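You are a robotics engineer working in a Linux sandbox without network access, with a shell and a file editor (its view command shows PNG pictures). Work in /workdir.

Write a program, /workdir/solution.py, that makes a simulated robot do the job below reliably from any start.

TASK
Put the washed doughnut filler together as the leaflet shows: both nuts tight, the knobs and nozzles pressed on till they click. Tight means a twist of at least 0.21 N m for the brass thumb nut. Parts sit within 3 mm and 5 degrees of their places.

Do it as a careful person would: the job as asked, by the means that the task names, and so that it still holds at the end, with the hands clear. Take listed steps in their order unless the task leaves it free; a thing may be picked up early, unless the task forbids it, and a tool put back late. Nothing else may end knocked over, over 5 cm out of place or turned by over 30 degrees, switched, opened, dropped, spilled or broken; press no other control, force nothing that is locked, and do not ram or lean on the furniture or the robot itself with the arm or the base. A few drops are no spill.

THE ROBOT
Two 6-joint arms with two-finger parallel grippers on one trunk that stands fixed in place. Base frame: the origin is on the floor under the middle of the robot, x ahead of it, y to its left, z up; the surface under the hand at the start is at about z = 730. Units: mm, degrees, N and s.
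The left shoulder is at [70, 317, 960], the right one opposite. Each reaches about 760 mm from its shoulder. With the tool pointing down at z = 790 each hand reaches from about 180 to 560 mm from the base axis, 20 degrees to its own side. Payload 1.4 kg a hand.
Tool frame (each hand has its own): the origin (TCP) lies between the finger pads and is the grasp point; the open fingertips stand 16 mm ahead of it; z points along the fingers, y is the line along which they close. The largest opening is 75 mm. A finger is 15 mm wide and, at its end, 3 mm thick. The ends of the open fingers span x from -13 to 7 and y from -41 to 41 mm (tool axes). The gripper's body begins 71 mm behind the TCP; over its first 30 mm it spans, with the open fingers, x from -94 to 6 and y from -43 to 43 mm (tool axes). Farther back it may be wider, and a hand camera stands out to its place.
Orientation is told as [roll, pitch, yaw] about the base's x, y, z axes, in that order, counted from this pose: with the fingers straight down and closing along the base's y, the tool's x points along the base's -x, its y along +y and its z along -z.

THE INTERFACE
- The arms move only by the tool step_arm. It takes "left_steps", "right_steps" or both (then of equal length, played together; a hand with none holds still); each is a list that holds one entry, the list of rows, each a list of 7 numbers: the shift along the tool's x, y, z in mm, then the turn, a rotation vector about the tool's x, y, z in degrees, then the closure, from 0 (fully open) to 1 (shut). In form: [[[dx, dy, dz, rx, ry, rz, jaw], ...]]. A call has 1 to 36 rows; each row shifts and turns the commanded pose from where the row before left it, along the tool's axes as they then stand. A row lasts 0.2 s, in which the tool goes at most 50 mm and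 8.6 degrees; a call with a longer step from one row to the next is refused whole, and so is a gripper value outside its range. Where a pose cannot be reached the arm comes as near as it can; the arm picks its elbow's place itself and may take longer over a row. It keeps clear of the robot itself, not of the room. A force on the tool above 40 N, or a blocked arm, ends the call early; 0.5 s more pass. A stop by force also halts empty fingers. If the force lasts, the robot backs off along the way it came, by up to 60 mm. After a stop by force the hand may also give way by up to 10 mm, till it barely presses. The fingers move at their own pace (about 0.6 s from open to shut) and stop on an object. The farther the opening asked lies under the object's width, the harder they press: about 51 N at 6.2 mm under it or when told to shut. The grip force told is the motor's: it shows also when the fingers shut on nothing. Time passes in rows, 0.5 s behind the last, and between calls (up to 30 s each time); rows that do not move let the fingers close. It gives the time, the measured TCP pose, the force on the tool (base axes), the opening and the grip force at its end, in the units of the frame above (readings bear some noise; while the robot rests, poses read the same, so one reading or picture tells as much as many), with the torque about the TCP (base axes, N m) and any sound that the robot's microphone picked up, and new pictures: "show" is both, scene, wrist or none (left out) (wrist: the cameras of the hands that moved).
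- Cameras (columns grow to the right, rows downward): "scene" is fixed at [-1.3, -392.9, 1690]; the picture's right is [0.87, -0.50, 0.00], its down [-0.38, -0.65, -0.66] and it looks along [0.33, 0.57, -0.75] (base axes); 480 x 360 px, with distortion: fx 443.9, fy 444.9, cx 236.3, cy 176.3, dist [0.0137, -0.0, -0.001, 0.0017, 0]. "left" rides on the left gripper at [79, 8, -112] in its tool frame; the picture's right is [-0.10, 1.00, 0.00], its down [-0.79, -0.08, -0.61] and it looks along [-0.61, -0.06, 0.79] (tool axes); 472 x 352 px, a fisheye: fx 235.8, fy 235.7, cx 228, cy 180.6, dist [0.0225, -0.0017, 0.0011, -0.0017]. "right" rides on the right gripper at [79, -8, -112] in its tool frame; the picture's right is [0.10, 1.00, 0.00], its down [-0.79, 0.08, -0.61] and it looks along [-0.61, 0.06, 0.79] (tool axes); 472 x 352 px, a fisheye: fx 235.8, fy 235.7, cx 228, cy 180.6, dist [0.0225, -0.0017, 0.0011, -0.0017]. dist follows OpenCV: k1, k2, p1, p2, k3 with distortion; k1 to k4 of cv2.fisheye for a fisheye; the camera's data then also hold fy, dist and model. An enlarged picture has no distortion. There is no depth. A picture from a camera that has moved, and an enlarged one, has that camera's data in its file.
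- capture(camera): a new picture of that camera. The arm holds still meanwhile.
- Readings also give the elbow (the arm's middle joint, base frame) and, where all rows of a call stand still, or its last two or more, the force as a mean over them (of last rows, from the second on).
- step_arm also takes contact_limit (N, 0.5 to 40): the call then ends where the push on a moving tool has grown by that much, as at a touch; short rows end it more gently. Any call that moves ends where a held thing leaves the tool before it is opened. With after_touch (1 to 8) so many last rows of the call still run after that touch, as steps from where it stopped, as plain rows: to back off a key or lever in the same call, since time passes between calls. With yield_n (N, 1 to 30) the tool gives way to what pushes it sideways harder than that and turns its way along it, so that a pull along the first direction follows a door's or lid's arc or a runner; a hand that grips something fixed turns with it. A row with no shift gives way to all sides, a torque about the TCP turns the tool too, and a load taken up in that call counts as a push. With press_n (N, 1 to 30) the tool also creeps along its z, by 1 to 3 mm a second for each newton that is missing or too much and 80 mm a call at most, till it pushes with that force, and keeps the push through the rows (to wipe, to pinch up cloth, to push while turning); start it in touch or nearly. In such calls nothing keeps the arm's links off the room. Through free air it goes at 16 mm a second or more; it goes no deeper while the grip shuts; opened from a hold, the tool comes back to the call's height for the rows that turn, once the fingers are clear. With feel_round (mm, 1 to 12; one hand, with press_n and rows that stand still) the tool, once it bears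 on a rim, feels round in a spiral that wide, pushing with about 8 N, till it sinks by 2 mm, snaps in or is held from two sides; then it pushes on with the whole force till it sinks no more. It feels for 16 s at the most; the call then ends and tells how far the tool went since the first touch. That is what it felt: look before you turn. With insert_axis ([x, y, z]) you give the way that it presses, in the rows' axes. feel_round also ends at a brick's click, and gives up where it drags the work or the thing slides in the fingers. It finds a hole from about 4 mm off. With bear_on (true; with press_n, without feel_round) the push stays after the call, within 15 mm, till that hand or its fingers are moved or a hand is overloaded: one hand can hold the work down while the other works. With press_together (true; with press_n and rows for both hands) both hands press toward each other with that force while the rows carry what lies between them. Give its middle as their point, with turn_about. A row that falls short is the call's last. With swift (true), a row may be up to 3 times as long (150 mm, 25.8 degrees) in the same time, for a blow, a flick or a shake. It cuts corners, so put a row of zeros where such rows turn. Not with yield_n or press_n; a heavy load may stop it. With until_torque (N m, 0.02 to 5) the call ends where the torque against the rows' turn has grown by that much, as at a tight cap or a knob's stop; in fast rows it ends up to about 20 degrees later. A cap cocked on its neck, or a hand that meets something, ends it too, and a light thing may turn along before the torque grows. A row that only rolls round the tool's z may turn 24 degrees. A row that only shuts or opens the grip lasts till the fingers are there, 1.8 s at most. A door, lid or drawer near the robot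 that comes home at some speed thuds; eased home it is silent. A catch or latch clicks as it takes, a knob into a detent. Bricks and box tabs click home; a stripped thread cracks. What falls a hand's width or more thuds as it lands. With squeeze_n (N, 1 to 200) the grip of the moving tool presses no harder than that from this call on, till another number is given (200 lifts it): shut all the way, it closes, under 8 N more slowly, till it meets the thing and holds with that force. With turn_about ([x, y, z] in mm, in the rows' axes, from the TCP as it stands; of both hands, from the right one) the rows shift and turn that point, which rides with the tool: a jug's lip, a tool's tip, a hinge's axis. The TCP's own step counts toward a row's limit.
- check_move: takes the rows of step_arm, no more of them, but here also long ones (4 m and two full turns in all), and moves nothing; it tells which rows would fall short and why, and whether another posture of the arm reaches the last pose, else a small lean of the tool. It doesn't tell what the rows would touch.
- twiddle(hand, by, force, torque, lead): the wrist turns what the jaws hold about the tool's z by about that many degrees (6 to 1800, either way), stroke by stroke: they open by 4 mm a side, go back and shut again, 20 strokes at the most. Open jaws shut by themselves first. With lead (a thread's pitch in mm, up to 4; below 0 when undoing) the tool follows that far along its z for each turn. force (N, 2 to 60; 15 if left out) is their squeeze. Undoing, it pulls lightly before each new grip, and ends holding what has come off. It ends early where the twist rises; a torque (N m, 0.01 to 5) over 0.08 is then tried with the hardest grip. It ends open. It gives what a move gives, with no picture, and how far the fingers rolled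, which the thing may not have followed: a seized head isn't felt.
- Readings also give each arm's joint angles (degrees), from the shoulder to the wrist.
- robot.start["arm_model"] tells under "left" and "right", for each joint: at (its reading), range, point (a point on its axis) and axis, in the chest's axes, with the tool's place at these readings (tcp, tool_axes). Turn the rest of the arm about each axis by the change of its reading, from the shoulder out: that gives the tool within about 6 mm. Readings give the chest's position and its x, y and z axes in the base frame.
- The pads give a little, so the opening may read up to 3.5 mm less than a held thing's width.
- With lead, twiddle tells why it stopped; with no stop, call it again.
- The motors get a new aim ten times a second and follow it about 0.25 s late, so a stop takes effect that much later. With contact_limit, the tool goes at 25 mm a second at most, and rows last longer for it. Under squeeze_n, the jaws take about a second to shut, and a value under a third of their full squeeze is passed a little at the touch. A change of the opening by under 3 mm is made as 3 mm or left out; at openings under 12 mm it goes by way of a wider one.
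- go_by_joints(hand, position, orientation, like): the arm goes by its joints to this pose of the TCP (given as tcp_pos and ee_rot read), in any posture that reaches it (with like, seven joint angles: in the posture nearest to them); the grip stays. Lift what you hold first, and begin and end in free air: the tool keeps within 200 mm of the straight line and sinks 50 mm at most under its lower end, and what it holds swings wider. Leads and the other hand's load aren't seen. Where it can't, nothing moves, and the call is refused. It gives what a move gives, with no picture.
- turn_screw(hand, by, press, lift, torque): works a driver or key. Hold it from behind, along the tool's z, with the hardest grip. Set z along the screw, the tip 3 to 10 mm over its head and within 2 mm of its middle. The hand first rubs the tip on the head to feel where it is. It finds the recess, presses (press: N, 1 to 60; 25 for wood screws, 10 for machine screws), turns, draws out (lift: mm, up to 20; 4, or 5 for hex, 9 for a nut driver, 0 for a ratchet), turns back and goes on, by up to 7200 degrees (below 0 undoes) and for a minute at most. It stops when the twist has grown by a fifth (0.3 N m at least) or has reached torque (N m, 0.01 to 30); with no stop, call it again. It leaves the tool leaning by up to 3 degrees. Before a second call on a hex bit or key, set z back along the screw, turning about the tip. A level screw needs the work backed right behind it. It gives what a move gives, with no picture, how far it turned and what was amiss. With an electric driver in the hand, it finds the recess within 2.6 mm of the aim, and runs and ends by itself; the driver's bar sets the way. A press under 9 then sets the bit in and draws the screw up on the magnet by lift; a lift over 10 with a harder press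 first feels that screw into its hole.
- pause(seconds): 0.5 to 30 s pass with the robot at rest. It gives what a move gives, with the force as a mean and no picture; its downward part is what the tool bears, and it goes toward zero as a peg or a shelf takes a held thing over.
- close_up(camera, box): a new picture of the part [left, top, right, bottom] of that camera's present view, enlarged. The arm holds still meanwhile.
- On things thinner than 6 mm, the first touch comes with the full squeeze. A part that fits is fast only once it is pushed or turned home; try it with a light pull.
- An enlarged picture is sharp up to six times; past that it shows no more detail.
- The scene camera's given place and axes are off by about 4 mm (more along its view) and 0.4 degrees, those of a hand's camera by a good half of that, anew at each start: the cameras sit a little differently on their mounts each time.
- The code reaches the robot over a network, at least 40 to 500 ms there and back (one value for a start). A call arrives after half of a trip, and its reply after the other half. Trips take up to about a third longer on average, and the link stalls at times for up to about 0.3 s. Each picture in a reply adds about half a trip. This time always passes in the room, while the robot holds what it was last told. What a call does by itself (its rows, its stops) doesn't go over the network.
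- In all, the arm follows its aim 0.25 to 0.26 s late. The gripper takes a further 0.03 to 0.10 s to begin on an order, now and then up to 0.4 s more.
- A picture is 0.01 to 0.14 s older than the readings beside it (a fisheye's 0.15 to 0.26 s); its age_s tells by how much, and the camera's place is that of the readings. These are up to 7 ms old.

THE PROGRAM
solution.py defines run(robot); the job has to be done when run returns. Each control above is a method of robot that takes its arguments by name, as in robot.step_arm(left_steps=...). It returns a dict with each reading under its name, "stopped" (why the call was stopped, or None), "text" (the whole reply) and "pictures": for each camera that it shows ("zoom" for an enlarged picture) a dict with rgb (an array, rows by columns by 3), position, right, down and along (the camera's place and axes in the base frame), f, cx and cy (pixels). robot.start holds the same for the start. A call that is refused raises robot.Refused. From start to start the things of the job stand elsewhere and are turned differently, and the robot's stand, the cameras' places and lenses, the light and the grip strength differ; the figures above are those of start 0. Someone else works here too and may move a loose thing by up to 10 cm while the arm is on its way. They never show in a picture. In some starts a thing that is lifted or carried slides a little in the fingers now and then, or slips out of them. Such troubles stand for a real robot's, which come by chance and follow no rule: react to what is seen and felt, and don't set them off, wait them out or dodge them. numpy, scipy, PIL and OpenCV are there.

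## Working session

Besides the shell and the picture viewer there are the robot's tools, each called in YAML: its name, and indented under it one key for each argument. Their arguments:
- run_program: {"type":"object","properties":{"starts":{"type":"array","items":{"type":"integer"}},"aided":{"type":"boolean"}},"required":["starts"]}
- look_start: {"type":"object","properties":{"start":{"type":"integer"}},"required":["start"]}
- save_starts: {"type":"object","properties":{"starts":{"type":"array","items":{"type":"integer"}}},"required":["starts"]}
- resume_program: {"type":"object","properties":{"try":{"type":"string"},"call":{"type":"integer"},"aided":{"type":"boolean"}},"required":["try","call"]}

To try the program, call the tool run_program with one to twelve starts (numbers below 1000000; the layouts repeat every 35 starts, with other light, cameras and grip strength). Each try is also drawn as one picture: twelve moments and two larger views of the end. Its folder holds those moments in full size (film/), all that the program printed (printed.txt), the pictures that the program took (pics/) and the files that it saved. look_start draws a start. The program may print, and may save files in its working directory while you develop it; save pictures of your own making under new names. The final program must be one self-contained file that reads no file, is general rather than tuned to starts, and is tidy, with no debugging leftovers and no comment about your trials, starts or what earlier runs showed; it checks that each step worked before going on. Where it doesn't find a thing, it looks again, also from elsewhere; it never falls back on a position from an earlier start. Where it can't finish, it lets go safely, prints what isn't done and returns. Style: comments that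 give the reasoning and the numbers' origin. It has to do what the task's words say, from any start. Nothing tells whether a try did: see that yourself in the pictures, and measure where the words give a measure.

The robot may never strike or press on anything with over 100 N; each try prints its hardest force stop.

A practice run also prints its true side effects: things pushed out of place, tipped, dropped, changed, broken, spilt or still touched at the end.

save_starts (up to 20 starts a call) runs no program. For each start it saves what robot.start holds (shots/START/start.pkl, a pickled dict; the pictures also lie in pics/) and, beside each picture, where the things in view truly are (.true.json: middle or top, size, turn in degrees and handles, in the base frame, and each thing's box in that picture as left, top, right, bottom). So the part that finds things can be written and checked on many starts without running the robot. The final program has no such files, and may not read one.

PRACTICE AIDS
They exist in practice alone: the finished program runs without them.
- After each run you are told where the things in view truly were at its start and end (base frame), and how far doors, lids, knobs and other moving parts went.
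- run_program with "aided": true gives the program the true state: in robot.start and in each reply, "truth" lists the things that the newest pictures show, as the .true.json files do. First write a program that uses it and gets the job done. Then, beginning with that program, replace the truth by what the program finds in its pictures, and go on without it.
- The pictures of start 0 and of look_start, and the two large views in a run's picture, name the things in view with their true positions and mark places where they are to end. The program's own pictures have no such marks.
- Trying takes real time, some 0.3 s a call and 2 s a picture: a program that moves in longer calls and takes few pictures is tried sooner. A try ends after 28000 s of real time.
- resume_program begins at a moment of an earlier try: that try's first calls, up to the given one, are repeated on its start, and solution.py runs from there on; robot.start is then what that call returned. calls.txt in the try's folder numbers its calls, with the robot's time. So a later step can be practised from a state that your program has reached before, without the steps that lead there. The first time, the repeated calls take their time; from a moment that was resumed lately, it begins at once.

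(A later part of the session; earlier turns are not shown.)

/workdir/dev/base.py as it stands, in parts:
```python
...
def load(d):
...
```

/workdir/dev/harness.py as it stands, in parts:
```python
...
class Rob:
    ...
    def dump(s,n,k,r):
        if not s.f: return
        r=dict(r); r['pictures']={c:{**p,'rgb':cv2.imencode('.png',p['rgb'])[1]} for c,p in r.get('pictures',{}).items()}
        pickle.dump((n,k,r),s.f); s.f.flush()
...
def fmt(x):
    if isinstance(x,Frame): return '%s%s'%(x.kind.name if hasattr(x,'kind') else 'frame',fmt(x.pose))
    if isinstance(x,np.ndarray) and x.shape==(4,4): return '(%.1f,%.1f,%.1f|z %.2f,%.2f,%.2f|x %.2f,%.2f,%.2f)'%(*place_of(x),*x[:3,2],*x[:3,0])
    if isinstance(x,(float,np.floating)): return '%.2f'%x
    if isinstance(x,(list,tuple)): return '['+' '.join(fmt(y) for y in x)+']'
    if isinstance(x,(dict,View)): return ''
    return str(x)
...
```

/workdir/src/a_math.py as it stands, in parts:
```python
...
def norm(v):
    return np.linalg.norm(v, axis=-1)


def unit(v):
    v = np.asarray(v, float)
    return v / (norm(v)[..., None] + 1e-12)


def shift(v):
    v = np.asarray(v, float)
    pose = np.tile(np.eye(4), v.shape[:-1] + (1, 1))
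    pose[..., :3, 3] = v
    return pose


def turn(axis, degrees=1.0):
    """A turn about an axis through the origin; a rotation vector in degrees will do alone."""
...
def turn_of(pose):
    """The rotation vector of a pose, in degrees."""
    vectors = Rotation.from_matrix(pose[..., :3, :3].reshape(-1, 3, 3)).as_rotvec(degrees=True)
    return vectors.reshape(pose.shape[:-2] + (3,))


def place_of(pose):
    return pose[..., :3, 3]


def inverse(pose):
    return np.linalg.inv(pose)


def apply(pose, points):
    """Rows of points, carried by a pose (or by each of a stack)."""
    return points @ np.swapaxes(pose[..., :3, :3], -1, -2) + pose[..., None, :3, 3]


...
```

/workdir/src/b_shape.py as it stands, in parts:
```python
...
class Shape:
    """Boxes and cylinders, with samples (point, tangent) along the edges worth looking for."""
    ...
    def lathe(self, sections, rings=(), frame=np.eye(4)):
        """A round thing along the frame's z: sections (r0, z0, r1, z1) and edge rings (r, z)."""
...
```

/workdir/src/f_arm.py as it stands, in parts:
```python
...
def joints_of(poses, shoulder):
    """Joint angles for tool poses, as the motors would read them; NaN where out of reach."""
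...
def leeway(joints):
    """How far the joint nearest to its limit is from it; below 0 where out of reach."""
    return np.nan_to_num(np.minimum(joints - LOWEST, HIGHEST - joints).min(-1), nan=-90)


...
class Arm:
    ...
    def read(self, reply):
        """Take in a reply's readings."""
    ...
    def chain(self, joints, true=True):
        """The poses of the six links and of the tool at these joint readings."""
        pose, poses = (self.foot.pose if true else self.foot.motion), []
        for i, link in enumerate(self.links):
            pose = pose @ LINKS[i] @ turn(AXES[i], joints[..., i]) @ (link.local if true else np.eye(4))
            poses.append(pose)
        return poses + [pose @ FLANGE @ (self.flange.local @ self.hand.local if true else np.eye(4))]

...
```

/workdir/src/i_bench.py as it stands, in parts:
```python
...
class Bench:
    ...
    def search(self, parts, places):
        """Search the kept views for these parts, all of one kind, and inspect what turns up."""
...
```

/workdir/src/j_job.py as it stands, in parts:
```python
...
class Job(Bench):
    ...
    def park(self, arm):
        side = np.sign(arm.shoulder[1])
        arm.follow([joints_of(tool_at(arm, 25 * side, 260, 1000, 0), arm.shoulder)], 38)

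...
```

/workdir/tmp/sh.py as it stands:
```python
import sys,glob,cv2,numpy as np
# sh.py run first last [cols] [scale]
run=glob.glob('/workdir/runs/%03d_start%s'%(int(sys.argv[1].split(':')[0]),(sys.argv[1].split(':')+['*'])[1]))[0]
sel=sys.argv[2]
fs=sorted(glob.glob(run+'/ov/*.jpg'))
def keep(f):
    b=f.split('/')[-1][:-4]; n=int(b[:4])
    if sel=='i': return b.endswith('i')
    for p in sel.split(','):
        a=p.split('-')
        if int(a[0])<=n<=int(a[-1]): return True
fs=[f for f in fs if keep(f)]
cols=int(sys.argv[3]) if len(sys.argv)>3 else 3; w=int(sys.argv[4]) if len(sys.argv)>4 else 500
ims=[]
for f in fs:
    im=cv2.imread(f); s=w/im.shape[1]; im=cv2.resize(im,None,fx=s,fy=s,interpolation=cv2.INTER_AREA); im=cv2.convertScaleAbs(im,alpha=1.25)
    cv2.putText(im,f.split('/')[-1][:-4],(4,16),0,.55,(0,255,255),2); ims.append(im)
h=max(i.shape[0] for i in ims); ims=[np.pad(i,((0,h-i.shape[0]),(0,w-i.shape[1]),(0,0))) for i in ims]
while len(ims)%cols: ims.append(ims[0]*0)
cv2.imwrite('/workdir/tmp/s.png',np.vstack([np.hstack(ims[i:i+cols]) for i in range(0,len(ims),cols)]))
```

resume_program:
  try: "023_start4"
  call: 634

```text
start 4: the program ran to its end; ended at 1115 s after 11 calls; force stops 0; side effects: filler nozzle3 is still touched; picture: runs/024_start4/film.png
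truly, at the start (base frame, mm): red valve ball middle [497.0, 622.0, 739.0], turned 110.0 degrees; steel barrel middle [540.0, 481.0, 760.0], turned 145.0 degrees; white piston middle [482.0, 545.0, 796.0], turned -92.0 degrees; red valve ball middle [304.0, 204.0, 739.0], turned 5.0 degrees; steel barrel middle [557.0, 354.0, 760.0], turned 45.0 degrees; white piston middle [481.0, 490.0, 796.0], turned -92.0 degrees; red valve ball middle [324.0, 617.0, 739.0], turned 177.0 degrees; steel barrel middle [232.0, 350.0, 760.0], turned 117.0 degrees; white piston middle [479.0, 435.0, 796.0], turned -92.0 degrees; grey clamp plate middle [372.0, -106.0, 760.0], turned 8.0 degrees; red press bar middle [382.0, -173.0, 760.0], turned 8.0 degrees; black knob middle [317.0, 550.0, 763.0], turned -92.0 degrees; white nozzle middle [269.0, -46.0, 750.0], turned -82.0 degrees; black knob middle [316.0, 495.0, 762.0], turned -92.0 degrees; white nozzle middle [261.0, 8.0, 750.0], turned -82.0 degrees; black knob middle [314.0, 440.0, 762.0], turned -92.0 degrees
truly, at the end (base frame, mm): steel barrel middle [374.0, 280.0, 827.0], turned 86.0 degrees; white piston middle [374.0, 170.0, 860.0], turned -135.0 degrees; steel barrel middle [374.0, 170.0, 827.0], turned 106.0 degrees; white piston middle [374.0, 280.0, 860.0], turned -75.0 degrees; steel barrel middle [374.0, 225.0, 827.0], turned -167.0 degrees; white piston middle [374.0, 226.0, 860.0], turned -64.0 degrees; grey clamp plate middle [374.0, 225.0, 859.0], turned -90.0 degrees; red press bar middle [374.0, 225.0, 902.0], turned -90.0 degrees; black knob middle [374.0, 170.0, 921.0], turned 105.0 degrees; white nozzle middle [269.0, -46.0, 750.0], turned -82.0 degrees; black knob middle [374.0, 280.0, 921.0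], turned -30.0 degrees; white nozzle middle [261.0, 8.0, 750.0], turned -82.0 degrees; black knob middle [374.0, 226.0, 921.0], turned -75.0 degrees; white nozzle middle [248.0, 238.0, 830.0], turned -90.0 degrees; brass thumb nut middle [375.0, 327.0, 873.0], turned 162.0 degrees; brass thumb nut middle [375.0, 123.0, 873.0], turned 119.0 degrees
^^^^^^^^^^^^^^^^^^^^^^^^^^^^^^^^^^^^^^^^^^^^^^^^^^^^^^^^^^^^^^^^^^^^^^^^^^^
  File "/workdir/src/f_arm.py", line 275, in travel
    self.follow(best[1][1:], 28 if self.load else 38)
    ~~~~~~~~~~~^^^^^^^^^^^^^^^^^^^^^^^^^^^^^^^^^^^^^^
  File "/workdir/src/f_arm.py", line 227, in follow
    raise Mishap("the arm did not get where it was sent")
harness.Mishap: the arm did not get where it was sent
```

```bash
cd /workdir && cut -c1-200 runs/024_start4/dev.log | grep -v -e go_by -e settle -e look
```

```text
 634    0   1  351 resumed /workdir/runs/023_start4/ck_s15.pkl
 634    0   1  352 plan nozzle(413.8,19.1,750.8|z -0.99,-0.15,0.01|x 0.01,0.00,1.00) [inf inf 3.30] (8.2,0.0,-13.8|z -0.77,0.00,-0.64|x -0.64,0.00,0.77)
 638 1100   2  357 pick nozzle(413.8,19.6,750.9|z -0.99,-0.15,0.00|x 0.00,0.00,1.00) (427.6,21.6,759.0|z 0.63,0.09,-0.77|x -0.76,-0.11,-0.64)
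 642 1107   2  361 gripped 20.90 22.00
 644 1114   2  368   call step_arm left hand out of reach, approached as far as the arm can: row 17 (row 17: the arm would meet the robot's body; short by 4.0 mm and 0.0 degrees) F=[-1.0, 0.1, 2.8] T=
 645 1115   2  369 Traceback (most recent call last):
  File "/workdir/dev/harness.py", line 113, in run
    body(job)
    ~~~~^^^^^
  File "solution.py", line 8, in body
    if not s.part: job.fill(s); checkpoint(job,'s%02d'%i)
                   ~~~~~~~~^^^
  File "/workdir/src/j_job.py", line 180, in fill
    self.put(part, seat, grasp)
    ~~~~~~~~^^^^^^^^^^^^^^^^^^^
  File "/workdir/src/j_job.py", line 149, in put
    self.bring(part, seat, grasp)
    ~~~~~~~~~~^^^^^^^^^^^^^^^^^^^
  File "/workdir/src/j_job.py", line 96, in bring
    arm.travel(shift((seat.depth + 16) * self.above(seat, 0)[:3, 2]) @ tools[allowed][0])
    ~~~~~~~~~~^^^^^^^^^^^^^^^^^^^^^^^^^^^^^^^^^^^^^^^^^^^^^^^^^^^^^^^^^^^^^^^^^^^^^^^^^^^
  File "/workdir/src/f_arm.py", line 275, in travel
    self.follow(best[1][1:], 28 if self.load else 38)
    ~~~~~~~~~~~^^^^^^^^^^^^^^^^^^^^^^^^^^^^^^^^^^^^^^
  File "/workdir/src/f_arm.py", line 227, in follow
    raise Mishap("the arm did not get where it was sent")
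harness.Mishap: the arm did not get where it was sent
```

```bash
cd /workdir && python - <<'E'
import pickle
f=open('/workdir/runs/024_start4/log.pkl','rb')
try:
  while True:
    n,k,r=pickle.load(f)
    if 'reach' in r['text']: print(r['text'][:900])
except EOFError: pass
E
ls runs/024_start4/film; python - <<'E'
import cv2,glob
fs=sorted(glob.glob('/workdir/runs/024_start4/film/*'))
im=cv2.imread('/workdir/runs/024_start4/film.png'); print(im.shape); cv2.imwrite('/workdir/tmp/s.png',im[im.shape[0]//2:])
E
```

```text
time_s: 1114.1
left_tcp_pos: [266.6, 247.1, 830.7]
left_ee_rot: [5.6, -37.1, -3.0]
left_contact_force: [-1.0, 0.1, 2.8]
left_wrist_torque: [0.04, 0.02, 0.03]
left_grip_width: 20.9
left_finger_force: 49.6
left_joint angles: [25.0, -24.1, 0.0, 164.3, 6.5, 108.3, 18.3]
left_elbow: [-19.9, 337.1, 1201.0]
left hand out of reach, approached as far as the arm can: row 17 (row 17: the arm would meet the robot's body; short by 4.0 mm and 0.0 degrees)
right_tcp_pos: [293.8, -411.6, 1001.7]
right_ee_rot: [-0.1, -0.4, -25.1]
right_contact_force: [0.2, 0.8, 0.5]
right_wrist_torque: [0.02, 0.02, 0.0]
right_grip_width: 74.9
right_finger_force: 0.2
right_joint angles: [-25.4, 6.5, 0.0, 92.7, 80.4, 90.1, -0.3]
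right_elbow: [105.0, -321.2, 1222.0]
left joints allow a turn about the tool's z of: [100.0, 0.0]
chest position: [-0.1, -0.1, 960.0]
chest axes: [[1.0, 0.0, 0.0], [0.0, 1.0, 0.0], [0.0, 0.0, 1.0]]
00_746s.png
01_786s.png
02_786s.png
03_828s.png
04_873s.png
05_920s.png
06_920s.png
07_969s.png
08_1021s.png
09_1075s.png
10_1075s.png
11_1115s.png
(1000, 1280, 3)
```

View /workdir/tmp/s.png

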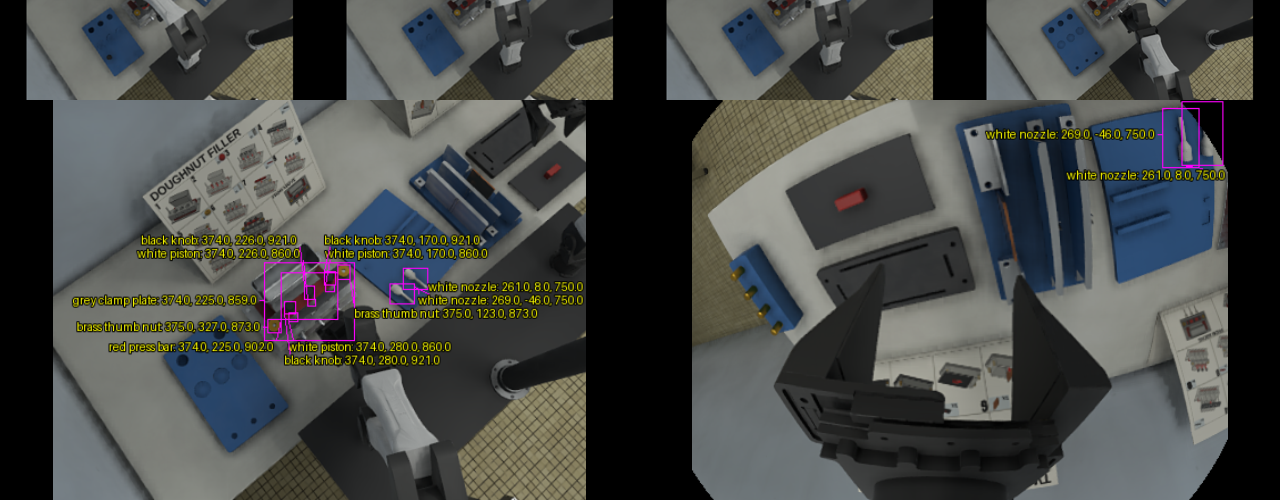

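```bash
cd /workdir && cat > solution.py <<'E'
import sys; sys.path.insert(0,'/workdir/dev')
import harness as H
from harness import *
def body(job):
    arm=job.left; job.park(arm); out=[]
    for y in (-120,-50,0,60,120,180,240,300,360,430):
      for z in (760,800,850,920):
        for tilt,yaw in ((0,0),(35,0),(60,0),(35,-40)):
            ps=[arm.chain(arm.aims,False)[-1]]+[shift((x,y,z))@turn(Z,yaw)@turn(Y,-tilt)@DOWN for x in range(380,60,-10)]
            ps=np.array(ps); st=inverse(ps[:-1])@ps[1:]
            rows=np.column_stack([place_of(st),turn_of(st),[0.5]*len(st)])
            try: t=arm.robot.r.check_move(left_steps=[rows.tolist()])['text']
            except Exception as e: t=str(e)
            out.append((y,z,tilt,yaw,ps,t))
    pickle.dump(out,open('probe.pkl','wb'))
def run(robot): H.run(robot,body)
E
```

```text
(no output)
```

resume_program:
  try: "023_start4"
  call: 634

```text
start 4: the program ran to its end; ended at 1116 s after 161 calls; force stops 0; side effects: none; picture: runs/025_start4/film.png
truly, at the start (base frame, mm): red valve ball middle [497.0, 622.0, 739.0], turned 110.0 degrees; steel barrel middle [540.0, 481.0, 760.0], turned 145.0 degrees; white piston middle [482.0, 545.0, 796.0], turned -92.0 degrees; red valve ball middle [304.0, 204.0, 739.0], turned 5.0 degrees; steel barrel middle [557.0, 354.0, 760.0], turned 45.0 degrees; white piston middle [481.0, 490.0, 796.0], turned -92.0 degrees; red valve ball middle [324.0, 617.0, 739.0], turned 177.0 degrees; steel barrel middle [232.0, 350.0, 760.0], turned 117.0 degrees; white piston middle [479.0, 435.0, 796.0], turned -92.0 degrees; grey clamp plate middle [372.0, -106.0, 760.0], turned 8.0 degrees; red press bar middle [382.0, -173.0, 760.0], turned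 8.0 degrees; black knob middle [317.0, 550.0, 763.0], turned -92.0 degrees; white nozzle middle [269.0, -46.0, 750.0], turned -82.0 degrees; black knob middle [316.0, 495.0, 762.0], turned -92.0 degrees; white nozzle middle [261.0, 8.0, 750.0], turned -82.0 degrees; black knob middle [314.0, 440.0, 762.0], turned -92.0 degrees
truly, at the end (base frame, mm): steel barrel middle [374.0, 280.0, 827.0], turned 86.0 degrees; white piston middle [374.0, 170.0, 860.0], turned -135.0 degrees; steel barrel middle [374.0, 170.0, 827.0], turned 106.0 degrees; white piston middle [374.0, 280.0, 860.0], turned -75.0 degrees; steel barrel middle [374.0, 225.0, 827.0], turned -167.0 degrees; white piston middle [374.0, 226.0, 860.0], turned -64.0 degrees; grey clamp plate middle [374.0, 225.0, 859.0], turned -90.0 degrees; red press bar middle [374.0, 225.0, 902.0], turned -90.0 degrees; black knob middle [374.0, 170.0, 921.0], turned 105.0 degrees; white nozzle middle [269.0, -46.0, 750.0], turned -82.0 degrees; black knob middle [374.0, 280.0, 921.0], turned -30.0 degrees; white nozzle middle [261.0, 8.0, 750.0], turned -82.0 degrees; black knob middle [374.0, 226.0, 921.0], turned -75.0 degrees; white nozzle middle [395.0, 28.0, 750.0], turned -82.0 degrees; brass thumb nut middle [375.0, 327.0, 873.0], turned 162.0 degrees; brass thumb nut middle [375.0, 123.0, 873.0], turned 119.0 degrees
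```

```bash
cd /workdir && python - <<'E'
import pickle
o=pickle.load(open('runs/025_start4/probe.pkl','rb'))
for i in (33,101,109): print(o[i][:4],o[i][5][:700])
E
```

```text
(0, 760, 35, 0) left hand would fall short: row 8, 9, 10, 11, 12, 13, 14, 15, 16, 17, 18, 19, 20, 21, 22, 23, 24, 25, 26, 27, 28, 29, 30, 31, 32 (row 8: the arm would meet the robot's body; short by 11.0 mm and 0.0 degrees; no clear posture reaches the last pose from here)
(240, 800, 35, 0) left hand would fall short: row 8, 9, 10, 11, 12, 13, 14, 15, 16, 17, 18, 19, 20, 21, 22, 23, 24, 25, 26, 27, 28, 29, 30, 31, 32 (row 8: the arm would meet the robot's body; short by 9.0 mm and 0.0 degrees; no clear posture reaches the last pose from here)
(240, 920, 35, 0) left hand would fall short: row 13, 14, 15, 16, 17, 18, 19, 20, 21, 22, 23, 24, 25, 26, 27, 28, 29, 30, 31, 32 (row 13: the arm would meet the robot's body; short by 11.0 mm and 0.0 degrees; no clear posture reaches the last pose from here)
```

```bash
cd /workdir && python - <<'E'
import pickle,re,numpy as np,sys
sys.path.insert(0,'dev')
from harness import *
o=pickle.load(open('runs/025_start4/probe.pkl','rb'))
tab={}
for y,z,t,w,ps,tx in o:
    m=re.search(r'\(row (\d+): ([^;]*); short by ([\d.]+)',tx)
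    if not m: s='   --      '
    else:
        r=int(m[1]); p=ps[r]; q=joints_of(p,np.array([60,300,960.])); 
        why='B' if 'body' in m[2] else 'J' if 'joint' in m[2] or 'limit' in m[2] else m[2][:6]
        cam=apply(p,np.array([[79,8,-112.]]))[0]
        s='%s %3d c(%3d,%4d,%3d) %3d'%(why,p[0,3]+min(10,float(m[3])),*cam,leeway(q))
    tab.setdefault((y,z),[]).append(s)
for k,v in tab.items(): print('%4d %d'%k,' | '.join('%-28s'%s for s in v))
E
```

```text
-120 760 the ar 390 c(301,-112,872) -90 | B 320 c(181,-112,806)  52    | B 305 c(163,-112,747)  27    | B 280 c(176, -30,806)  64   
-120 800 J 390 c(301,-112,912) -90    | B 320 c(181,-112,846)  49    | B 326 c(183,-112,787)  28    | B 280 c(176, -30,846)  66   
-120 850 J 390 c(301,-112,962) -90    | B 180 c( 41,-112,896)  32    | B 326 c(183,-112,837)  28    | B 194 c( 96, -30,896)  62   
-120 920 J 390 c(301,-112,1032) -90   |    --                        | B 126 c(-16,-112,907)   3    | B  98 c( -3, -30,966)  44   
 -50 760 B 170 c( 81, -42,872)  46    | B 319 c(181, -42,806)  53    | B 306 c(163, -42,747)  28    | B 280 c(176,  39,806)  46   
 -50 800 B 170 c( 81, -42,912)  41    | B 319 c(181, -42,846)  53    | B 327 c(183, -42,787)  30    | B 280 c(176,  39,846)  48   
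 -50 850 B 170 c( 81, -42,962)  31    | B 180 c( 41, -42,896)  34    | B 326 c(183, -42,837)  30    | B 194 c( 96,  39,896)  45   
 -50 920 J 390 c(301, -42,1032) -90   | B 117 c(-18, -42,966)  19    | B 134 c( -6, -42,907)   7    | B  76 c(-23,  39,966)  43   
   0 760 B 170 c( 81,   8,872)  49    | B 320 c(181,   8,806)  51    | B 306 c(163,   8,747)  30    | B 280 c(176,  89,806)  34   
   0 800 B 170 c( 81,   8,912)  46    | B 320 c(181,   8,846)  53    | B 326 c(183,   8,787)  32    | B 280 c(176,  89,846)  36   
   0 850 B 170 c( 81,   8,962)  35    | B 180 c( 41,   8,896)  35    | B 327 c(183,   8,837)  32    | B 194 c( 96,  89,896)  34   
   0 920 B  88 c(  1,   8,1032)  21   | B 140 c(  1,   8,966)  24    | B 157 c( 13,   8,907)  11    |    --                       
  60 760 B 170 c( 81,  68,872)  38    | B 320 c(181,  68,806)  37    | B 307 c(163,  68,747)  23    | B 280 c(176, 149,806)  22   
  60 800 B 170 c( 81,  68,912)  40    | B 320 c(181,  68,846)  39    | B 327 c(183,  68,787)  24    | B 280 c(176, 149,846)  24   
  60 850 B 170 c( 81,  68,962)  38    | B 180 c( 41,  68,896)  34    | B 327 c(183,  68,837)  27    | B 195 c( 96, 149,896)  21   
  60 920    --                        | B  84 c(-48,  68,966)  12    | B 147 c(  3,  68,907)   4    |    --                       
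 120 760 B 170 c( 81, 128,872)  26    | B 320 c(181, 128,806)  25    | B 306 c(163, 128,747)  10    | B 280 c(176, 209,806)  12   
 120 800 B 170 c( 81, 128,912)  28    | B 320 c(181, 128,846)  27    | B 325 c(183, 128,787)  11    | B 280 c(176, 209,846)  14   
 120 850 B 170 c( 81, 128,962)  34    | B 180 c( 41, 128,896)  22    | B 327 c(183, 128,837)  14    | B 205 c(106, 209,896)  12   
 120 920    --                        |    --                        | J 137 c( -6, 128,907)  -6    | B 187 c( 86, 209,966)  24   
 180 760 B 180 c( 91, 188,872)  17    | B 319 c(181, 188,806)  15    | B 306 c(163, 188,747)  -1    | B 280 c(176, 269,806)   4   
 180 800 B 170 c( 81, 188,912)  19    | B 319 c(181, 188,846)  17    | B 325 c(183, 188,787)   0    | B 280 c(176, 269,846)   7   
 180 850 B 170 c( 81, 188,962)  25    | B 204 c( 71, 188,896)  12    | B 327 c(183, 188,837)   3    | B 220 c(116, 269,896)   6   
 180 920    --                        |    --                        | J 150 c(  3, 188,907) -11    | B 245 c(146, 269,966)  24   
 240 760 B 204 c(121, 248,872)  17    | B 319 c(181, 248,806)   8    | J 358 c(213, 248,747)  -5    | B 280 c(176, 329,806)   1   
 240 800 B 195 c(111, 248,912)  18    | B 319 c(181, 248,846)  11    | J 338 c(193, 248,787)  -5    | B 280 c(176, 329,846)   5   
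 240 850 B 210 c(121, 248,962)  26    | B 250 c(111, 248,896)   7    | B 327 c(183, 248,837)  -4    | B 217 c(116, 329,896)   4   
 240 920 B 134 c( 51, 248,1032)  12   | B 270 c(131, 248,966)  24    | B 255 c(113, 248,907)   5    | B 227 c(126, 329,966)  21   
 300 760 B 207 c(121, 308,872)  15    | B 319 c(181, 308,806)   6    | J 376 c(233, 308,747)  -5    | B 280 c(176, 389,806)   4   
 300 800 B 216 c(131, 308,912)  20    | B 319 c(181, 308,846)   9    | J 350 c(203, 308,787)  -6    | B 280 c(176, 389,846)   8   
 300 850 B 230 c(141, 308,962)  28    | B 258 c(121, 308,896)   6    | J 336 c(193, 308,837)  -5    | B 195 c( 96, 389,896)   6   
 300 920 B 198 c(111, 308,1032)  18   | B 286 c(151, 308,966)  24    | B 265 c(123, 308,907)   3    | B 186 c( 86, 389,966)  16   
 360 760 B 200 c(111, 368,872)  15    | B 319 c(181, 368,806)   8    | J 357 c(213, 368,747)  -5    | B 248 c(146, 449,806)   8   
 360 800 B 170 c( 81, 368,912)  12    | B 319 c(181, 368,846)  11    | J 338 c(193, 368,787)  -5    | B 225 c(126, 449,846)   9   
 360 850 B 175 c( 91, 368,962)  21    | B 248 c(111, 368,896)   7    | B 327 c(183, 368,837)  -4    | B 195 c( 96, 449,896)  14   
 360 920 B 134 c( 51, 368,1032)  12   | B 224 c( 91, 368,966)  21    | B 249 c(103, 368,907)   5    | B 166 c( 66, 449,966)   5   
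 430 760 B 170 c( 81, 438,872)  17    | B 319 c(181, 438,806)  16    | B 309 c(163, 438,747)   0    | B 225 c(126, 519,806)  17   
 430 800 B 170 c( 81, 438,912)  20    | B 319 c(181, 438,846)  19    | B 320 c(173, 438,787)   0    | B 225 c(126, 519,846)  17   
 430 850 B 170 c( 81, 438,962)  26    | B 180 c( 41, 438,896)  13    | B 327 c(183, 438,837)   5    | B 195 c( 96, 519,896)   7   
 430 920    --                        |    --                        | J 150 c(  3, 438,907)  -8    | J 157 c( 56, 519,966)  -5   
```

View /workdir/runs/025_start4/film/11_1116s.png

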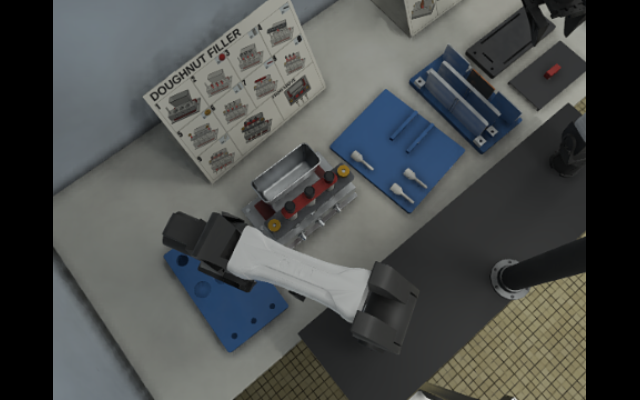

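```bash
cd /workdir && cat > solution.py <<'E'
import sys; sys.path.insert(0,'/workdir/dev')
import harness as H
from harness import *
def body(job):
    arm=job.left; job.park(arm); out=[]
    def probe(ps):
        ps=np.array([arm.chain(arm.aims,False)[-1]]+ps); st=inverse(ps[:-1])@ps[1:]
        rows=np.column_stack([place_of(st),turn_of(st),[0.5]*len(st)])
        try: t=arm.robot.r.check_move(left_steps=[rows.tolist()])['text']
        except Exception as e: t=str(e)
        out.append((ps,t))
    for tilt in (0,10,15,20,25,30,40):
      for x in (200,250,280,300,315):
        for roll in (0,25):
            probe([shift((x,100,z))@turn(X,roll)@turn(Y,-tilt)@DOWN for z in range(880,745,-4)])
    for tilt in (0,10,15,20,25):
      for y in (200,250,280,310,350):
            probe([shift((x,y,800))@turn(Y,-tilt)@DOWN for x in range(340,170,-5)])
    for yaw in (-90,-60,60,90):
      for y in (100,300,450):
        for z in (750,800):
            probe([shift((x,y,z))@turn(Z,yaw+np.degrees(np.arctan2(y-300,200)))@DOWN for x in range(320,150,-5)])
    pickle.dump(out,open('probe.pkl','wb'))
def run(robot): H.run(robot,body)
E
grep -h "fixture" runs/009_*/dev.log runs/01[07]_*/dev.log | awk '$NF>500' | head -0; python - <<'E'
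import glob,json,pickle,numpy as np
for d in sorted(glob.glob('/workdir/shots/*'),key=lambda s:int(s.split('/')[-1])):
    fs=glob.glob(d+'/**/*.true.json',recursive=True); seen={}
    for f in fs:
        j=json.load(open(f)); j=j if isinstance(j,list) else j.get('things',j)
        for t in j: seen[(t['name'],tuple(t.get('middle') or t.get('top')))]=t
    print(d.split('/')[-1],[ (k[1][:2]) for k in seen if 'nozzle' in k[0]], [k for k in seen if not any(w in k[0] for w in('nozzle','ball','barrel','piston','knob','plate','bar'))])
E
```

```text
grep: runs/009_*/dev.log: No such file or directory
Traceback (most recent call last):
  File "<stdin>", line 6, in <module>
TypeError: 'NoneType' object is not iterable
```

resume_program:
  try: "023_start4"
  call: 634

```text
start 4: the program ran to its end; ended at 1112 s after 120 calls; force stops 0; side effects: none; picture: runs/026_start4/film.png
truly, at the start (base frame, mm): red valve ball middle [497.0, 622.0, 739.0], turned 110.0 degrees; steel barrel middle [540.0, 481.0, 760.0], turned 145.0 degrees; white piston middle [482.0, 545.0, 796.0], turned -92.0 degrees; red valve ball middle [304.0, 204.0, 739.0], turned 5.0 degrees; steel barrel middle [557.0, 354.0, 760.0], turned 45.0 degrees; white piston middle [481.0, 490.0, 796.0], turned -92.0 degrees; red valve ball middle [324.0, 617.0, 739.0], turned 177.0 degrees; steel barrel middle [232.0, 350.0, 760.0], turned 117.0 degrees; white piston middle [479.0, 435.0, 796.0], turned -92.0 degrees; grey clamp plate middle [372.0, -106.0, 760.0], turned 8.0 degrees; red press bar middle [382.0, -173.0, 760.0], turned 8.0 degrees; black knob middle [317.0, 550.0, 763.0], turned -92.0 degrees; white nozzle middle [269.0, -46.0, 750.0], turned -82.0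 degrees; black knob middle [316.0, 495.0, 762.0], turned -92.0 degrees; white nozzle middle [261.0, 8.0, 750.0], turned -82.0 degrees; black knob middle [314.0, 440.0, 762.0], turned -92.0 degrees
truly, at the end (base frame, mm): steel barrel middle [374.0, 280.0, 827.0], turned 86.0 degrees; white piston middle [374.0, 170.0, 860.0], turned -135.0 degrees; steel barrel middle [374.0, 170.0, 827.0], turned 106.0 degrees; white piston middle [374.0, 280.0, 860.0], turned -75.0 degrees; steel barrel middle [374.0, 225.0, 827.0], turned -167.0 degrees; white piston middle [374.0, 226.0, 860.0], turned -64.0 degrees; grey clamp plate middle [374.0, 225.0, 859.0], turned -90.0 degrees; red press bar middle [374.0, 225.0, 902.0], turned -90.0 degrees; black knob middle [374.0, 170.0, 921.0], turned 105.0 degrees; white nozzle middle [269.0, -46.0, 750.0], turned -82.0 degrees; black knob middle [374.0, 280.0, 921.0], turned -30.0 degrees; white nozzle middle [261.0, 8.0, 750.0], turned -82.0 degrees; black knob middle [374.0, 226.0, 921.0], turned -75.0 degrees; white nozzle middle [395.0, 28.0, 750.0], turned -82.0 degrees; brass thumb nut middle [375.0, 327.0, 873.0], turned 162.0 degrees; brass thumb nut middle [375.0, 123.0, 873.0], turned 119.0 degrees
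```

```bash
cd /workdir && cat > tmp/t6.py <<'E'
import pickle,re,numpy as np,sys
sys.path.insert(0,'dev')
from harness import *
from scipy.optimize import least_squares
B=[];F=[]
for ps,tx in [(o[4],o[5]) for o in pickle.load(open('runs/025_start4/probe.pkl','rb'))]+pickle.load(open('runs/026_start4/probe.pkl','rb')):
    m=re.search(r'\(row (\d+): ([^;]*); short by ([\d.]+)',tx)
    if not m: F.append(ps[1:]); continue
    r=int(m[1])
    if r>1: F.append(ps[1:r])
    if 'body' in m[2] and r>1:
        d=place_of(ps[r-1])-place_of(ps[r]); B.append(shift(unit(d)*min(norm(d),float(m[3])))@ps[r])
B=np.array(B);F=np.concatenate(F); print(len(B),len(F))
def g(v,ps):
    ex,top,r1,z1,r2,ey=v[:6]; s=Shape(); s.box((-200,ex),(-ey,ey),(700,top)); s.lathe([(r1,700,r1,z1),(r2,z1,r2,1030)],frame=shift((60,300,0)))
    pts=np.array([(*v[6:9],),(*v[10:13],),(0,0,12),(-44,0,-200),(0,35,-80),(0,-35,-80)]); rad=np.array([v[9],v[13],0,v[14],v[15],v[15]])
    return (gap(s.solids,apply(ps,pts),150)-rad)
v0=np.array([163,840,45,930,68,480, 85,8,-100,20, 70,8,-125,20, 45,15.])
f=lambda v:np.concatenate([g(v,B).min(1),0.3*g(v,F[::3]).min(1).clip(max=0),.02*(v-v0)])
r=least_squares(f,v0,loss='soft_l1',diff_step=1e-3); v=r.x; print(v.round(1)); e=g(v,B)
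print(np.percentile(e.min(1),[0,5,25,50,75,95,100]),np.percentile(g(v,F).min(1),[0,.5,1,2]))
for p,x in zip(B,e):
    if abs(x.min())>5: print(fmt(p),x.argmin(),round(x.min()))
print('x near 280:'); 
for p in B:
    if abs(p[1,3]-100)<.1 and abs(p[1,2])<.01: print(place_of(p),round(np.degrees(np.arcsin(p[0,2]))),end='; ')
E
python tmp/t6.py; python - <<'E'
import glob,json
for d in sorted(glob.glob('/workdir/shots/*'),key=lambda s:int(s.split('/')[-1])):
    fs=glob.glob(d+'/**/*.true.json',recursive=True); seen={}
    for f in fs:
        j=json.load(open(f)); j=j if isinstance(j,list) else j.get('things',j)
        for t in j: seen[(t['name'],tuple(t.get('middle') or t.get('top') or ()))]=t
    print(d.split('/')[-1],[ tuple(map(round,k[1][:2])) for k in seen if 'nozzle' in k[0]], [k for k in seen if not any(w in k[0] for w in('nozzle','ball','barrel','piston','knob','plate','bar'))])
E
```

```text
230 5231
[ 165.6  840.6   42.8  930.1   67.4  479.9   89.3    8.  -102.3   18.9   70.3    8.  -125.3   19.4   44.1   14.6]
[-31.91 -19.78  -3.84   0.09   4.    34.09  69.  ] [-29.91 -18.76 -10.61  -3.91]
(305.0,-120.0,760.0|z 0.87,0.00,-0.50|x -0.50,0.00,-0.87) 1 -23
(180.0,-120.0,850.0|z 0.57,0.00,-0.82|x -0.82,0.00,-0.57) 2 21
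(194.0,-120.0,850.0|z 0.44,-0.37,-0.82|x -0.63,0.53,-0.57) 0 22
(126.0,-120.0,920.0|z 0.87,0.00,-0.50|x -0.50,0.00,-0.87) 0 34
(98.0,-120.0,920.0|z 0.44,-0.37,-0.82|x -0.63,0.53,-0.57) 2 69
(170.0,-50.0,760.0|z 0.00,0.00,-1.00|x -1.00,0.00,0.00) 4 -11
(306.0,-50.0,760.0|z 0.87,0.00,-0.50|x -0.50,0.00,-0.87) 1 -22
(180.0,-50.0,850.0|z 0.57,0.00,-0.82|x -0.82,0.00,-0.57) 2 21
(194.0,-50.0,850.0|z 0.44,-0.37,-0.82|x -0.63,0.53,-0.57) 0 22
(117.0,-50.0,920.0|z 0.57,0.00,-0.82|x -0.82,0.00,-0.57) 2 69
(134.0,-50.0,920.0|z 0.87,0.00,-0.50|x -0.50,0.00,-0.87) 0 34
(76.0,-50.0,920.0|z 0.44,-0.37,-0.82|x -0.63,0.53,-0.57) 2 69
(170.0,0.0,760.0|z 0.00,0.00,-1.00|x -1.00,0.00,0.00) 4 -11
(306.0,0.0,760.0|z 0.87,0.00,-0.50|x -0.50,0.00,-0.87) 1 -22
(180.0,0.0,850.0|z 0.57,0.00,-0.82|x -0.82,0.00,-0.57) 2 21
(194.0,0.0,850.0|z 0.44,-0.37,-0.82|x -0.63,0.53,-0.57) 0 22
(88.0,0.0,920.0|z 0.00,0.00,-1.00|x -1.00,0.00,0.00) 2 67
(140.0,0.0,920.0|z 0.57,0.00,-0.82|x -0.82,0.00,-0.57) 2 69
(157.0,0.0,920.0|z 0.87,0.00,-0.50|x -0.50,0.00,-0.87) 0 34
(170.0,60.0,760.0|z 0.00,0.00,-1.00|x -1.00,0.00,0.00) 4 -11
(307.0,60.0,760.0|z 0.87,0.00,-0.50|x -0.50,0.00,-0.87) 1 -21
(180.0,60.0,850.0|z 0.57,0.00,-0.82|x -0.82,0.00,-0.57) 2 21
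(195.0,60.0,850.0|z 0.44,-0.37,-0.82|x -0.63,0.53,-0.57) 0 22
(84.0,60.0,920.0|z 0.57,0.00,-0.82|x -0.82,0.00,-0.57) 2 69
(147.0,60.0,920.0|z 0.87,0.00,-0.50|x -0.50,0.00,-0.87) 0 34
(170.0,120.0,760.0|z 0.00,0.00,-1.00|x -1.00,0.00,0.00) 4 -11
(306.0,120.0,760.0|z 0.87,0.00,-0.50|x -0.50,0.00,-0.87) 1 -22
(180.0,120.0,850.0|z 0.57,0.00,-0.82|x -0.82,0.00,-0.57) 2 21
(205.0,120.0,850.0|z 0.44,-0.37,-0.82|x -0.63,0.53,-0.57) 1 21
(187.0,120.0,920.0|z 0.44,-0.37,-0.82|x -0.63,0.53,-0.57) 0 7
(306.0,180.0,760.0|z 0.87,0.00,-0.50|x -0.50,0.00,-0.87) 1 -22
(204.0,180.0,850.0|z 0.57,0.00,-0.82|x -0.82,0.00,-0.57) 0 22
(245.0,180.0,920.0|z 0.44,-0.37,-0.82|x -0.63,0.53,-0.57) 0 7
(210.0,240.0,850.0|z 0.00,0.00,-1.00|x -1.00,0.00,0.00) 0 -7
(217.0,240.0,850.0|z 0.44,-0.37,-0.82|x -0.63,0.53,-0.57) 3 -13
(134.0,240.0,920.0|z 0.00,0.00,-1.00|x -1.00,0.00,0.00) 0 -26
(270.0,240.0,920.0|z 0.57,0.00,-0.82|x -0.82,0.00,-0.57) 0 7
(255.0,240.0,920.0|z 0.87,0.00,-0.50|x -0.50,0.00,-0.87) 3 -16
(227.0,240.0,920.0|z 0.44,-0.37,-0.82|x -0.63,0.53,-0.57) 0 -9
(230.0,300.0,850.0|z 0.00,0.00,-1.00|x -1.00,0.00,0.00) 0 -6
(195.0,300.0,850.0|z 0.44,-0.37,-0.82|x -0.63,0.53,-0.57) 3 -20
(198.0,300.0,920.0|z 0.00,0.00,-1.00|x -1.00,0.00,0.00) 0 -26
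(286.0,300.0,920.0|z 0.57,0.00,-0.82|x -0.82,0.00,-0.57) 0 8
(265.0,300.0,920.0|z 0.87,0.00,-0.50|x -0.50,0.00,-0.87) 3 -16
(186.0,300.0,920.0|z 0.44,-0.37,-0.82|x -0.63,0.53,-0.57) 5 -15
(248.0,360.0,760.0|z 0.44,-0.37,-0.82|x -0.63,0.53,-0.57) 0 -32
(170.0,360.0,800.0|z 0.00,0.00,-1.00|x -1.00,0.00,0.00) 1 -7
(225.0,360.0,800.0|z 0.44,-0.37,-0.82|x -0.63,0.53,-0.57) 0 -27
(175.0,360.0,850.0|z 0.00,0.00,-1.00|x -1.00,0.00,0.00) 0 -14
(248.0,360.0,850.0|z 0.57,0.00,-0.82|x -0.82,0.00,-0.57) 1 9
(195.0,360.0,850.0|z 0.44,-0.37,-0.82|x -0.63,0.53,-0.57) 5 20
(134.0,360.0,920.0|z 0.00,0.00,-1.00|x -1.00,0.00,0.00) 0 -17
(224.0,360.0,920.0|z 0.57,0.00,-0.82|x -0.82,0.00,-0.57) 0 -12
(249.0,360.0,920.0|z 0.87,0.00,-0.50|x -0.50,0.00,-0.87) 3 -16
(170.0,430.0,760.0|z 0.00,0.00,-1.00|x -1.00,0.00,0.00) 4 -11
(309.0,430.0,760.0|z 0.87,0.00,-0.50|x -0.50,0.00,-0.87) 1 -19
(225.0,430.0,760.0|z 0.44,-0.37,-0.82|x -0.63,0.53,-0.57) 5 -14
(320.0,430.0,800.0|z 0.87,0.00,-0.50|x -0.50,0.00,-0.87) 1 -9
(225.0,430.0,800.0|z 0.44,-0.37,-0.82|x -0.63,0.53,-0.57) 5 9
(180.0,430.0,850.0|z 0.57,0.00,-0.82|x -0.82,0.00,-0.57) 2 21
(195.0,430.0,850.0|z 0.44,-0.37,-0.82|x -0.63,0.53,-0.57) 2 34
(280.0,100.0,760.0|z 0.17,0.00,-0.98|x -0.98,0.00,-0.17) 0 -10
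(200.0,100.0,832.0|z 0.50,0.37,-0.78|x -0.87,0.21,-0.45) 0 15
(200.0,100.0,848.0|z 0.64,0.32,-0.69|x -0.77,0.27,-0.58) 0 10
(190.0,200.0,800.0|z 0.17,0.00,-0.98|x -0.98,0.00,-0.17) 1 18
(219.0,280.0,800.0|z 0.17,0.00,-0.98|x -0.98,0.00,-0.17) 0 -8
(210.0,200.0,800.0|z 0.26,0.00,-0.97|x -0.97,0.00,-0.26) 0 16
(225.0,250.0,800.0|z 0.26,0.00,-0.97|x -0.97,0.00,-0.26) 0 5
(225.0,350.0,800.0|z 0.26,0.00,-0.97|x -0.97,0.00,-0.26) 1 14
(230.0,200.0,800.0|z 0.34,0.00,-0.94|x -0.94,0.00,-0.34) 0 5
(240.0,250.0,800.0|z 0.34,0.00,-0.94|x -0.94,0.00,-0.34) 0 5
(240.0,350.0,800.0|z 0.34,0.00,-0.94|x -0.94,0.00,-0.34) 0 5
(260.0,100.0,750.0|z 0.00,0.00,-1.00|x 0.71,0.71,0.00) 5 54
(260.0,100.0,800.0|z 0.00,0.00,-1.00|x 0.71,0.71,0.00) 5 65
(209.0,300.0,750.0|z 0.00,0.00,-1.00|x -0.00,1.00,0.00) 5 -7
(210.0,300.0,800.0|z 0.00,0.00,-1.00|x -0.00,1.00,0.00) 5 25
(204.0,450.0,800.0|z 0.00,0.00,-1.00|x -0.60,0.80,0.00) 5 25
(230.0,100.0,750.0|z 0.00,0.00,-1.00|x 0.26,0.97,0.00) 5 15
(230.0,100.0,800.0|z 0.00,0.00,-1.00|x 0.26,0.97,0.00) 5 34
(210.0,300.0,750.0|z 0.00,0.00,-1.00|x -0.50,0.87,0.00) 0 -6
(205.0,300.0,800.0|z 0.00,0.00,-1.00|x -0.50,0.87,0.00) 5 25
(189.0,450.0,750.0|z 0.00,0.00,-1.00|x -0.92,0.39,0.00) 5 -6
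(189.0,450.0,800.0|z 0.00,0.00,-1.00|x -0.92,0.39,0.00) 2 23
(254.0,100.0,750.0|z 0.00,0.00,-1.00|x -0.97,-0.26,0.00) 0 -8
(180.0,100.0,800.0|z 0.00,0.00,-1.00|x -0.97,-0.26,0.00) 2 14
(204.0,300.0,800.0|z 0.00,0.00,-1.00|x -0.50,-0.87,0.00) 4 25
(175.0,450.0,750.0|z 0.00,0.00,-1.00|x 0.12,-0.99,0.00) 4 -25
(239.0,100.0,750.0|z 0.00,0.00,-1.00|x -0.71,-0.71,0.00) 0 -7
(198.0,100.0,800.0|z 0.00,0.00,-1.00|x -0.71,-0.71,0.00) 4 25
(210.0,300.0,750.0|z 0.00,0.00,-1.00|x -0.00,-1.00,0.00) 4 -6
(210.0,300.0,800.0|z 0.00,0.00,-1.00|x -0.00,-1.00,0.00) 4 25
(205.0,450.0,800.0|z 0.00,0.00,-1.00|x 0.60,-0.80,0.00) 4 26
x near 280:
[200. 100. 756.] 0; [250. 100. 756.] 0; [200. 100. 772.] 10; [250. 100. 772.] 10; [280. 100. 760.] 10; [200. 100. 783.] 15; [250. 100. 783.] 15; [280. 100. 779.] 15; [200. 100. 792.] 20; [250. 100. 792.] 20; [280. 100. 792.] 20; [300. 100. 780.] 20; [200. 100. 803.] 25; [250. 100. 803.] 25; [280. 100. 800.] 25; [300. 100. 796.] 25; [200. 100. 816.] 30; [250. 100. 816.] 30; [280. 100. 815.] 30; [300. 100. 811.] 30; [200. 100. 836.] 40; [250. 100. 836.] 40; [280. 100. 836.] 40; [300. 100. 836.] 40; [315. 100. 832.] 40; [260. 100. 750.] 0; [260. 100. 800.] 0; [230. 100. 750.] 0; [230. 100. 800.] 0; [254. 100. 750.] 0; [180. 100. 800.] 0; [239. 100. 750.] 0; [198. 100. 800.] 0; 0 [()] []
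1 [()] []
2 [()] []
3 [()] []
4 [()] []
5 [()] []
6 [()] []
7 [()] []
8 [()] []
9 [()] []
10 [()] []
11 [()] []
12 [()] []
13 [()] []
14 [()] []
15 [()] []
16 [()] []
17 [()] []
18 [()] []
19 [()] []
35 [()] []
36 [()] []
37 [()] []
38 [()] []
39 [()] []
40 [()] []
41 [()] []
42 [()] []
43 [()] []
44 [()] []
45 [()] []
46 [()] []
47 [()] []
48 [()] []
49 [()] []
50 [()] []
51 [()] []
52 [()] []
53 [()] []
54 [()] []
```

```bash
cd /workdir && python - <<'E'
s=open('tmp/t6.py').read()
s=s[:s.index('def g(')]+'''
def g(v,ps):
    ex,top,r1,z1,r2,ey,w=v[:7]; s=Shape(); s.box((-200,ex),(-ey,ey),(v[7],top)); s.lathe([(r1,top,r1,z1),(r2,z1,r2,1030)],frame=shift((60,300,0)))
    pts=np.array([(x,y,z) for x,z in ((88,-102),(94,-115),(101,-128),(75,-148)) for y in (8-w,8,8+w)]+[(x,y*k,z) for x,y,z in ((6,20,16),(6,25,-14),(6,42,-55),(6,43,-100),(-92,42,-52)) for k in (1,-1)])
    return gap(s.solids,apply(ps,pts),150)
v0=np.array([165,858,45,930,68,440,18,760.])
f=lambda v:np.concatenate([g(v,B).min(1),0.3*g(v,F[::3]).min(1).clip(max=0),.02*(v-v0)])
r=least_squares(f,v0,loss='soft_l1',diff_step=1e-3); v=r.x; print(v.round(1)); e=g(v,B)
print(np.percentile(e.min(1),[0,5,25,50,75,95,100]),np.percentile(g(v,F).min(1),[0,.5,1,2]))
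for p,x in zip(B,e):
    if x.min()>7 and p[0,3]>172: print(fmt(p),x.argmin(),round(x.min()))
'''
open('tmp/t6.py','w').write(s)
E
python tmp/t6.py; python - <<'E'
import json,glob
print(str(json.load(open(glob.glob('/workdir/shots/0/**/*scene.true.json',recursive=True)[0])))[:600])
E
```

```text
230 5231
[166.4 859.2  45.  929.4  68.  438.6  18.  763.2]
[-17.  -12.   -4.   -1.5   1.   14.2  44. ] [-16.  -7.  -6.  -2.]
(205.0,120.0,850.0|z 0.44,-0.37,-0.82|x -0.63,0.53,-0.57) 15 12
(204.0,180.0,850.0|z 0.57,0.00,-0.82|x -0.82,0.00,-0.57) 0 23
(190.0,200.0,800.0|z 0.17,0.00,-0.98|x -0.98,0.00,-0.17) 16 8
(210.0,200.0,800.0|z 0.26,0.00,-0.97|x -0.97,0.00,-0.26) 0 16
(205.0,450.0,800.0|z 0.00,0.00,-1.00|x 0.60,-0.80,0.00) 16 8
{'time_s': 0.0, 'things': [{'name': 'red valve ball', 'centre': [333.0, 684.0, 739.0], 'size': [19.0, 19.0, 19.0], 'yaw': 103.0, 'tilt': 0, 'foot_top_z': [730.0, 749.0], 'box': [160, 116, 165, 122]}, {'name': 'steel barrel', 'centre': [405.0, 674.0, 760.0], 'size': [36.0, 36.0, 60.0], 'yaw': 5.0, 'tilt': 0, 'foot_top_z': [730.0, 790.0], 'box': [177, 98, 189, 118]}, {'name': 'white piston', 'centre': [451.0, 578.0, 796.0], 'size': [27.0, 27.0, 119.0], 'yaw': -92.0, 'tilt': 0, 'foot_top_z': [736.0, 855.0], 'box': [203, 96, 213, 126]}, {'name': 'steel barrel', 'centre': [541.0, 325.0, 760.0], 'si
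```

```bash
cd /workdir && python tmp/sh.py 24 634-645 2 700 && cp tmp/s.png tmp/s2.png && python - <<'E'
import cv2,numpy as np
a=cv2.imread('/workdir/tmp/s2.png'); b=cv2.imread('/workdir/runs/025_start4/film/11_1116s.png')[80:220,320:480]
b=cv2.resize(b,(700,a.shape[0]),interpolation=cv2.INTER_CUBIC)
cv2.imwrite('/workdir/tmp/s.png',np.hstack([a,b]))
E
```

```text
(no output)
```

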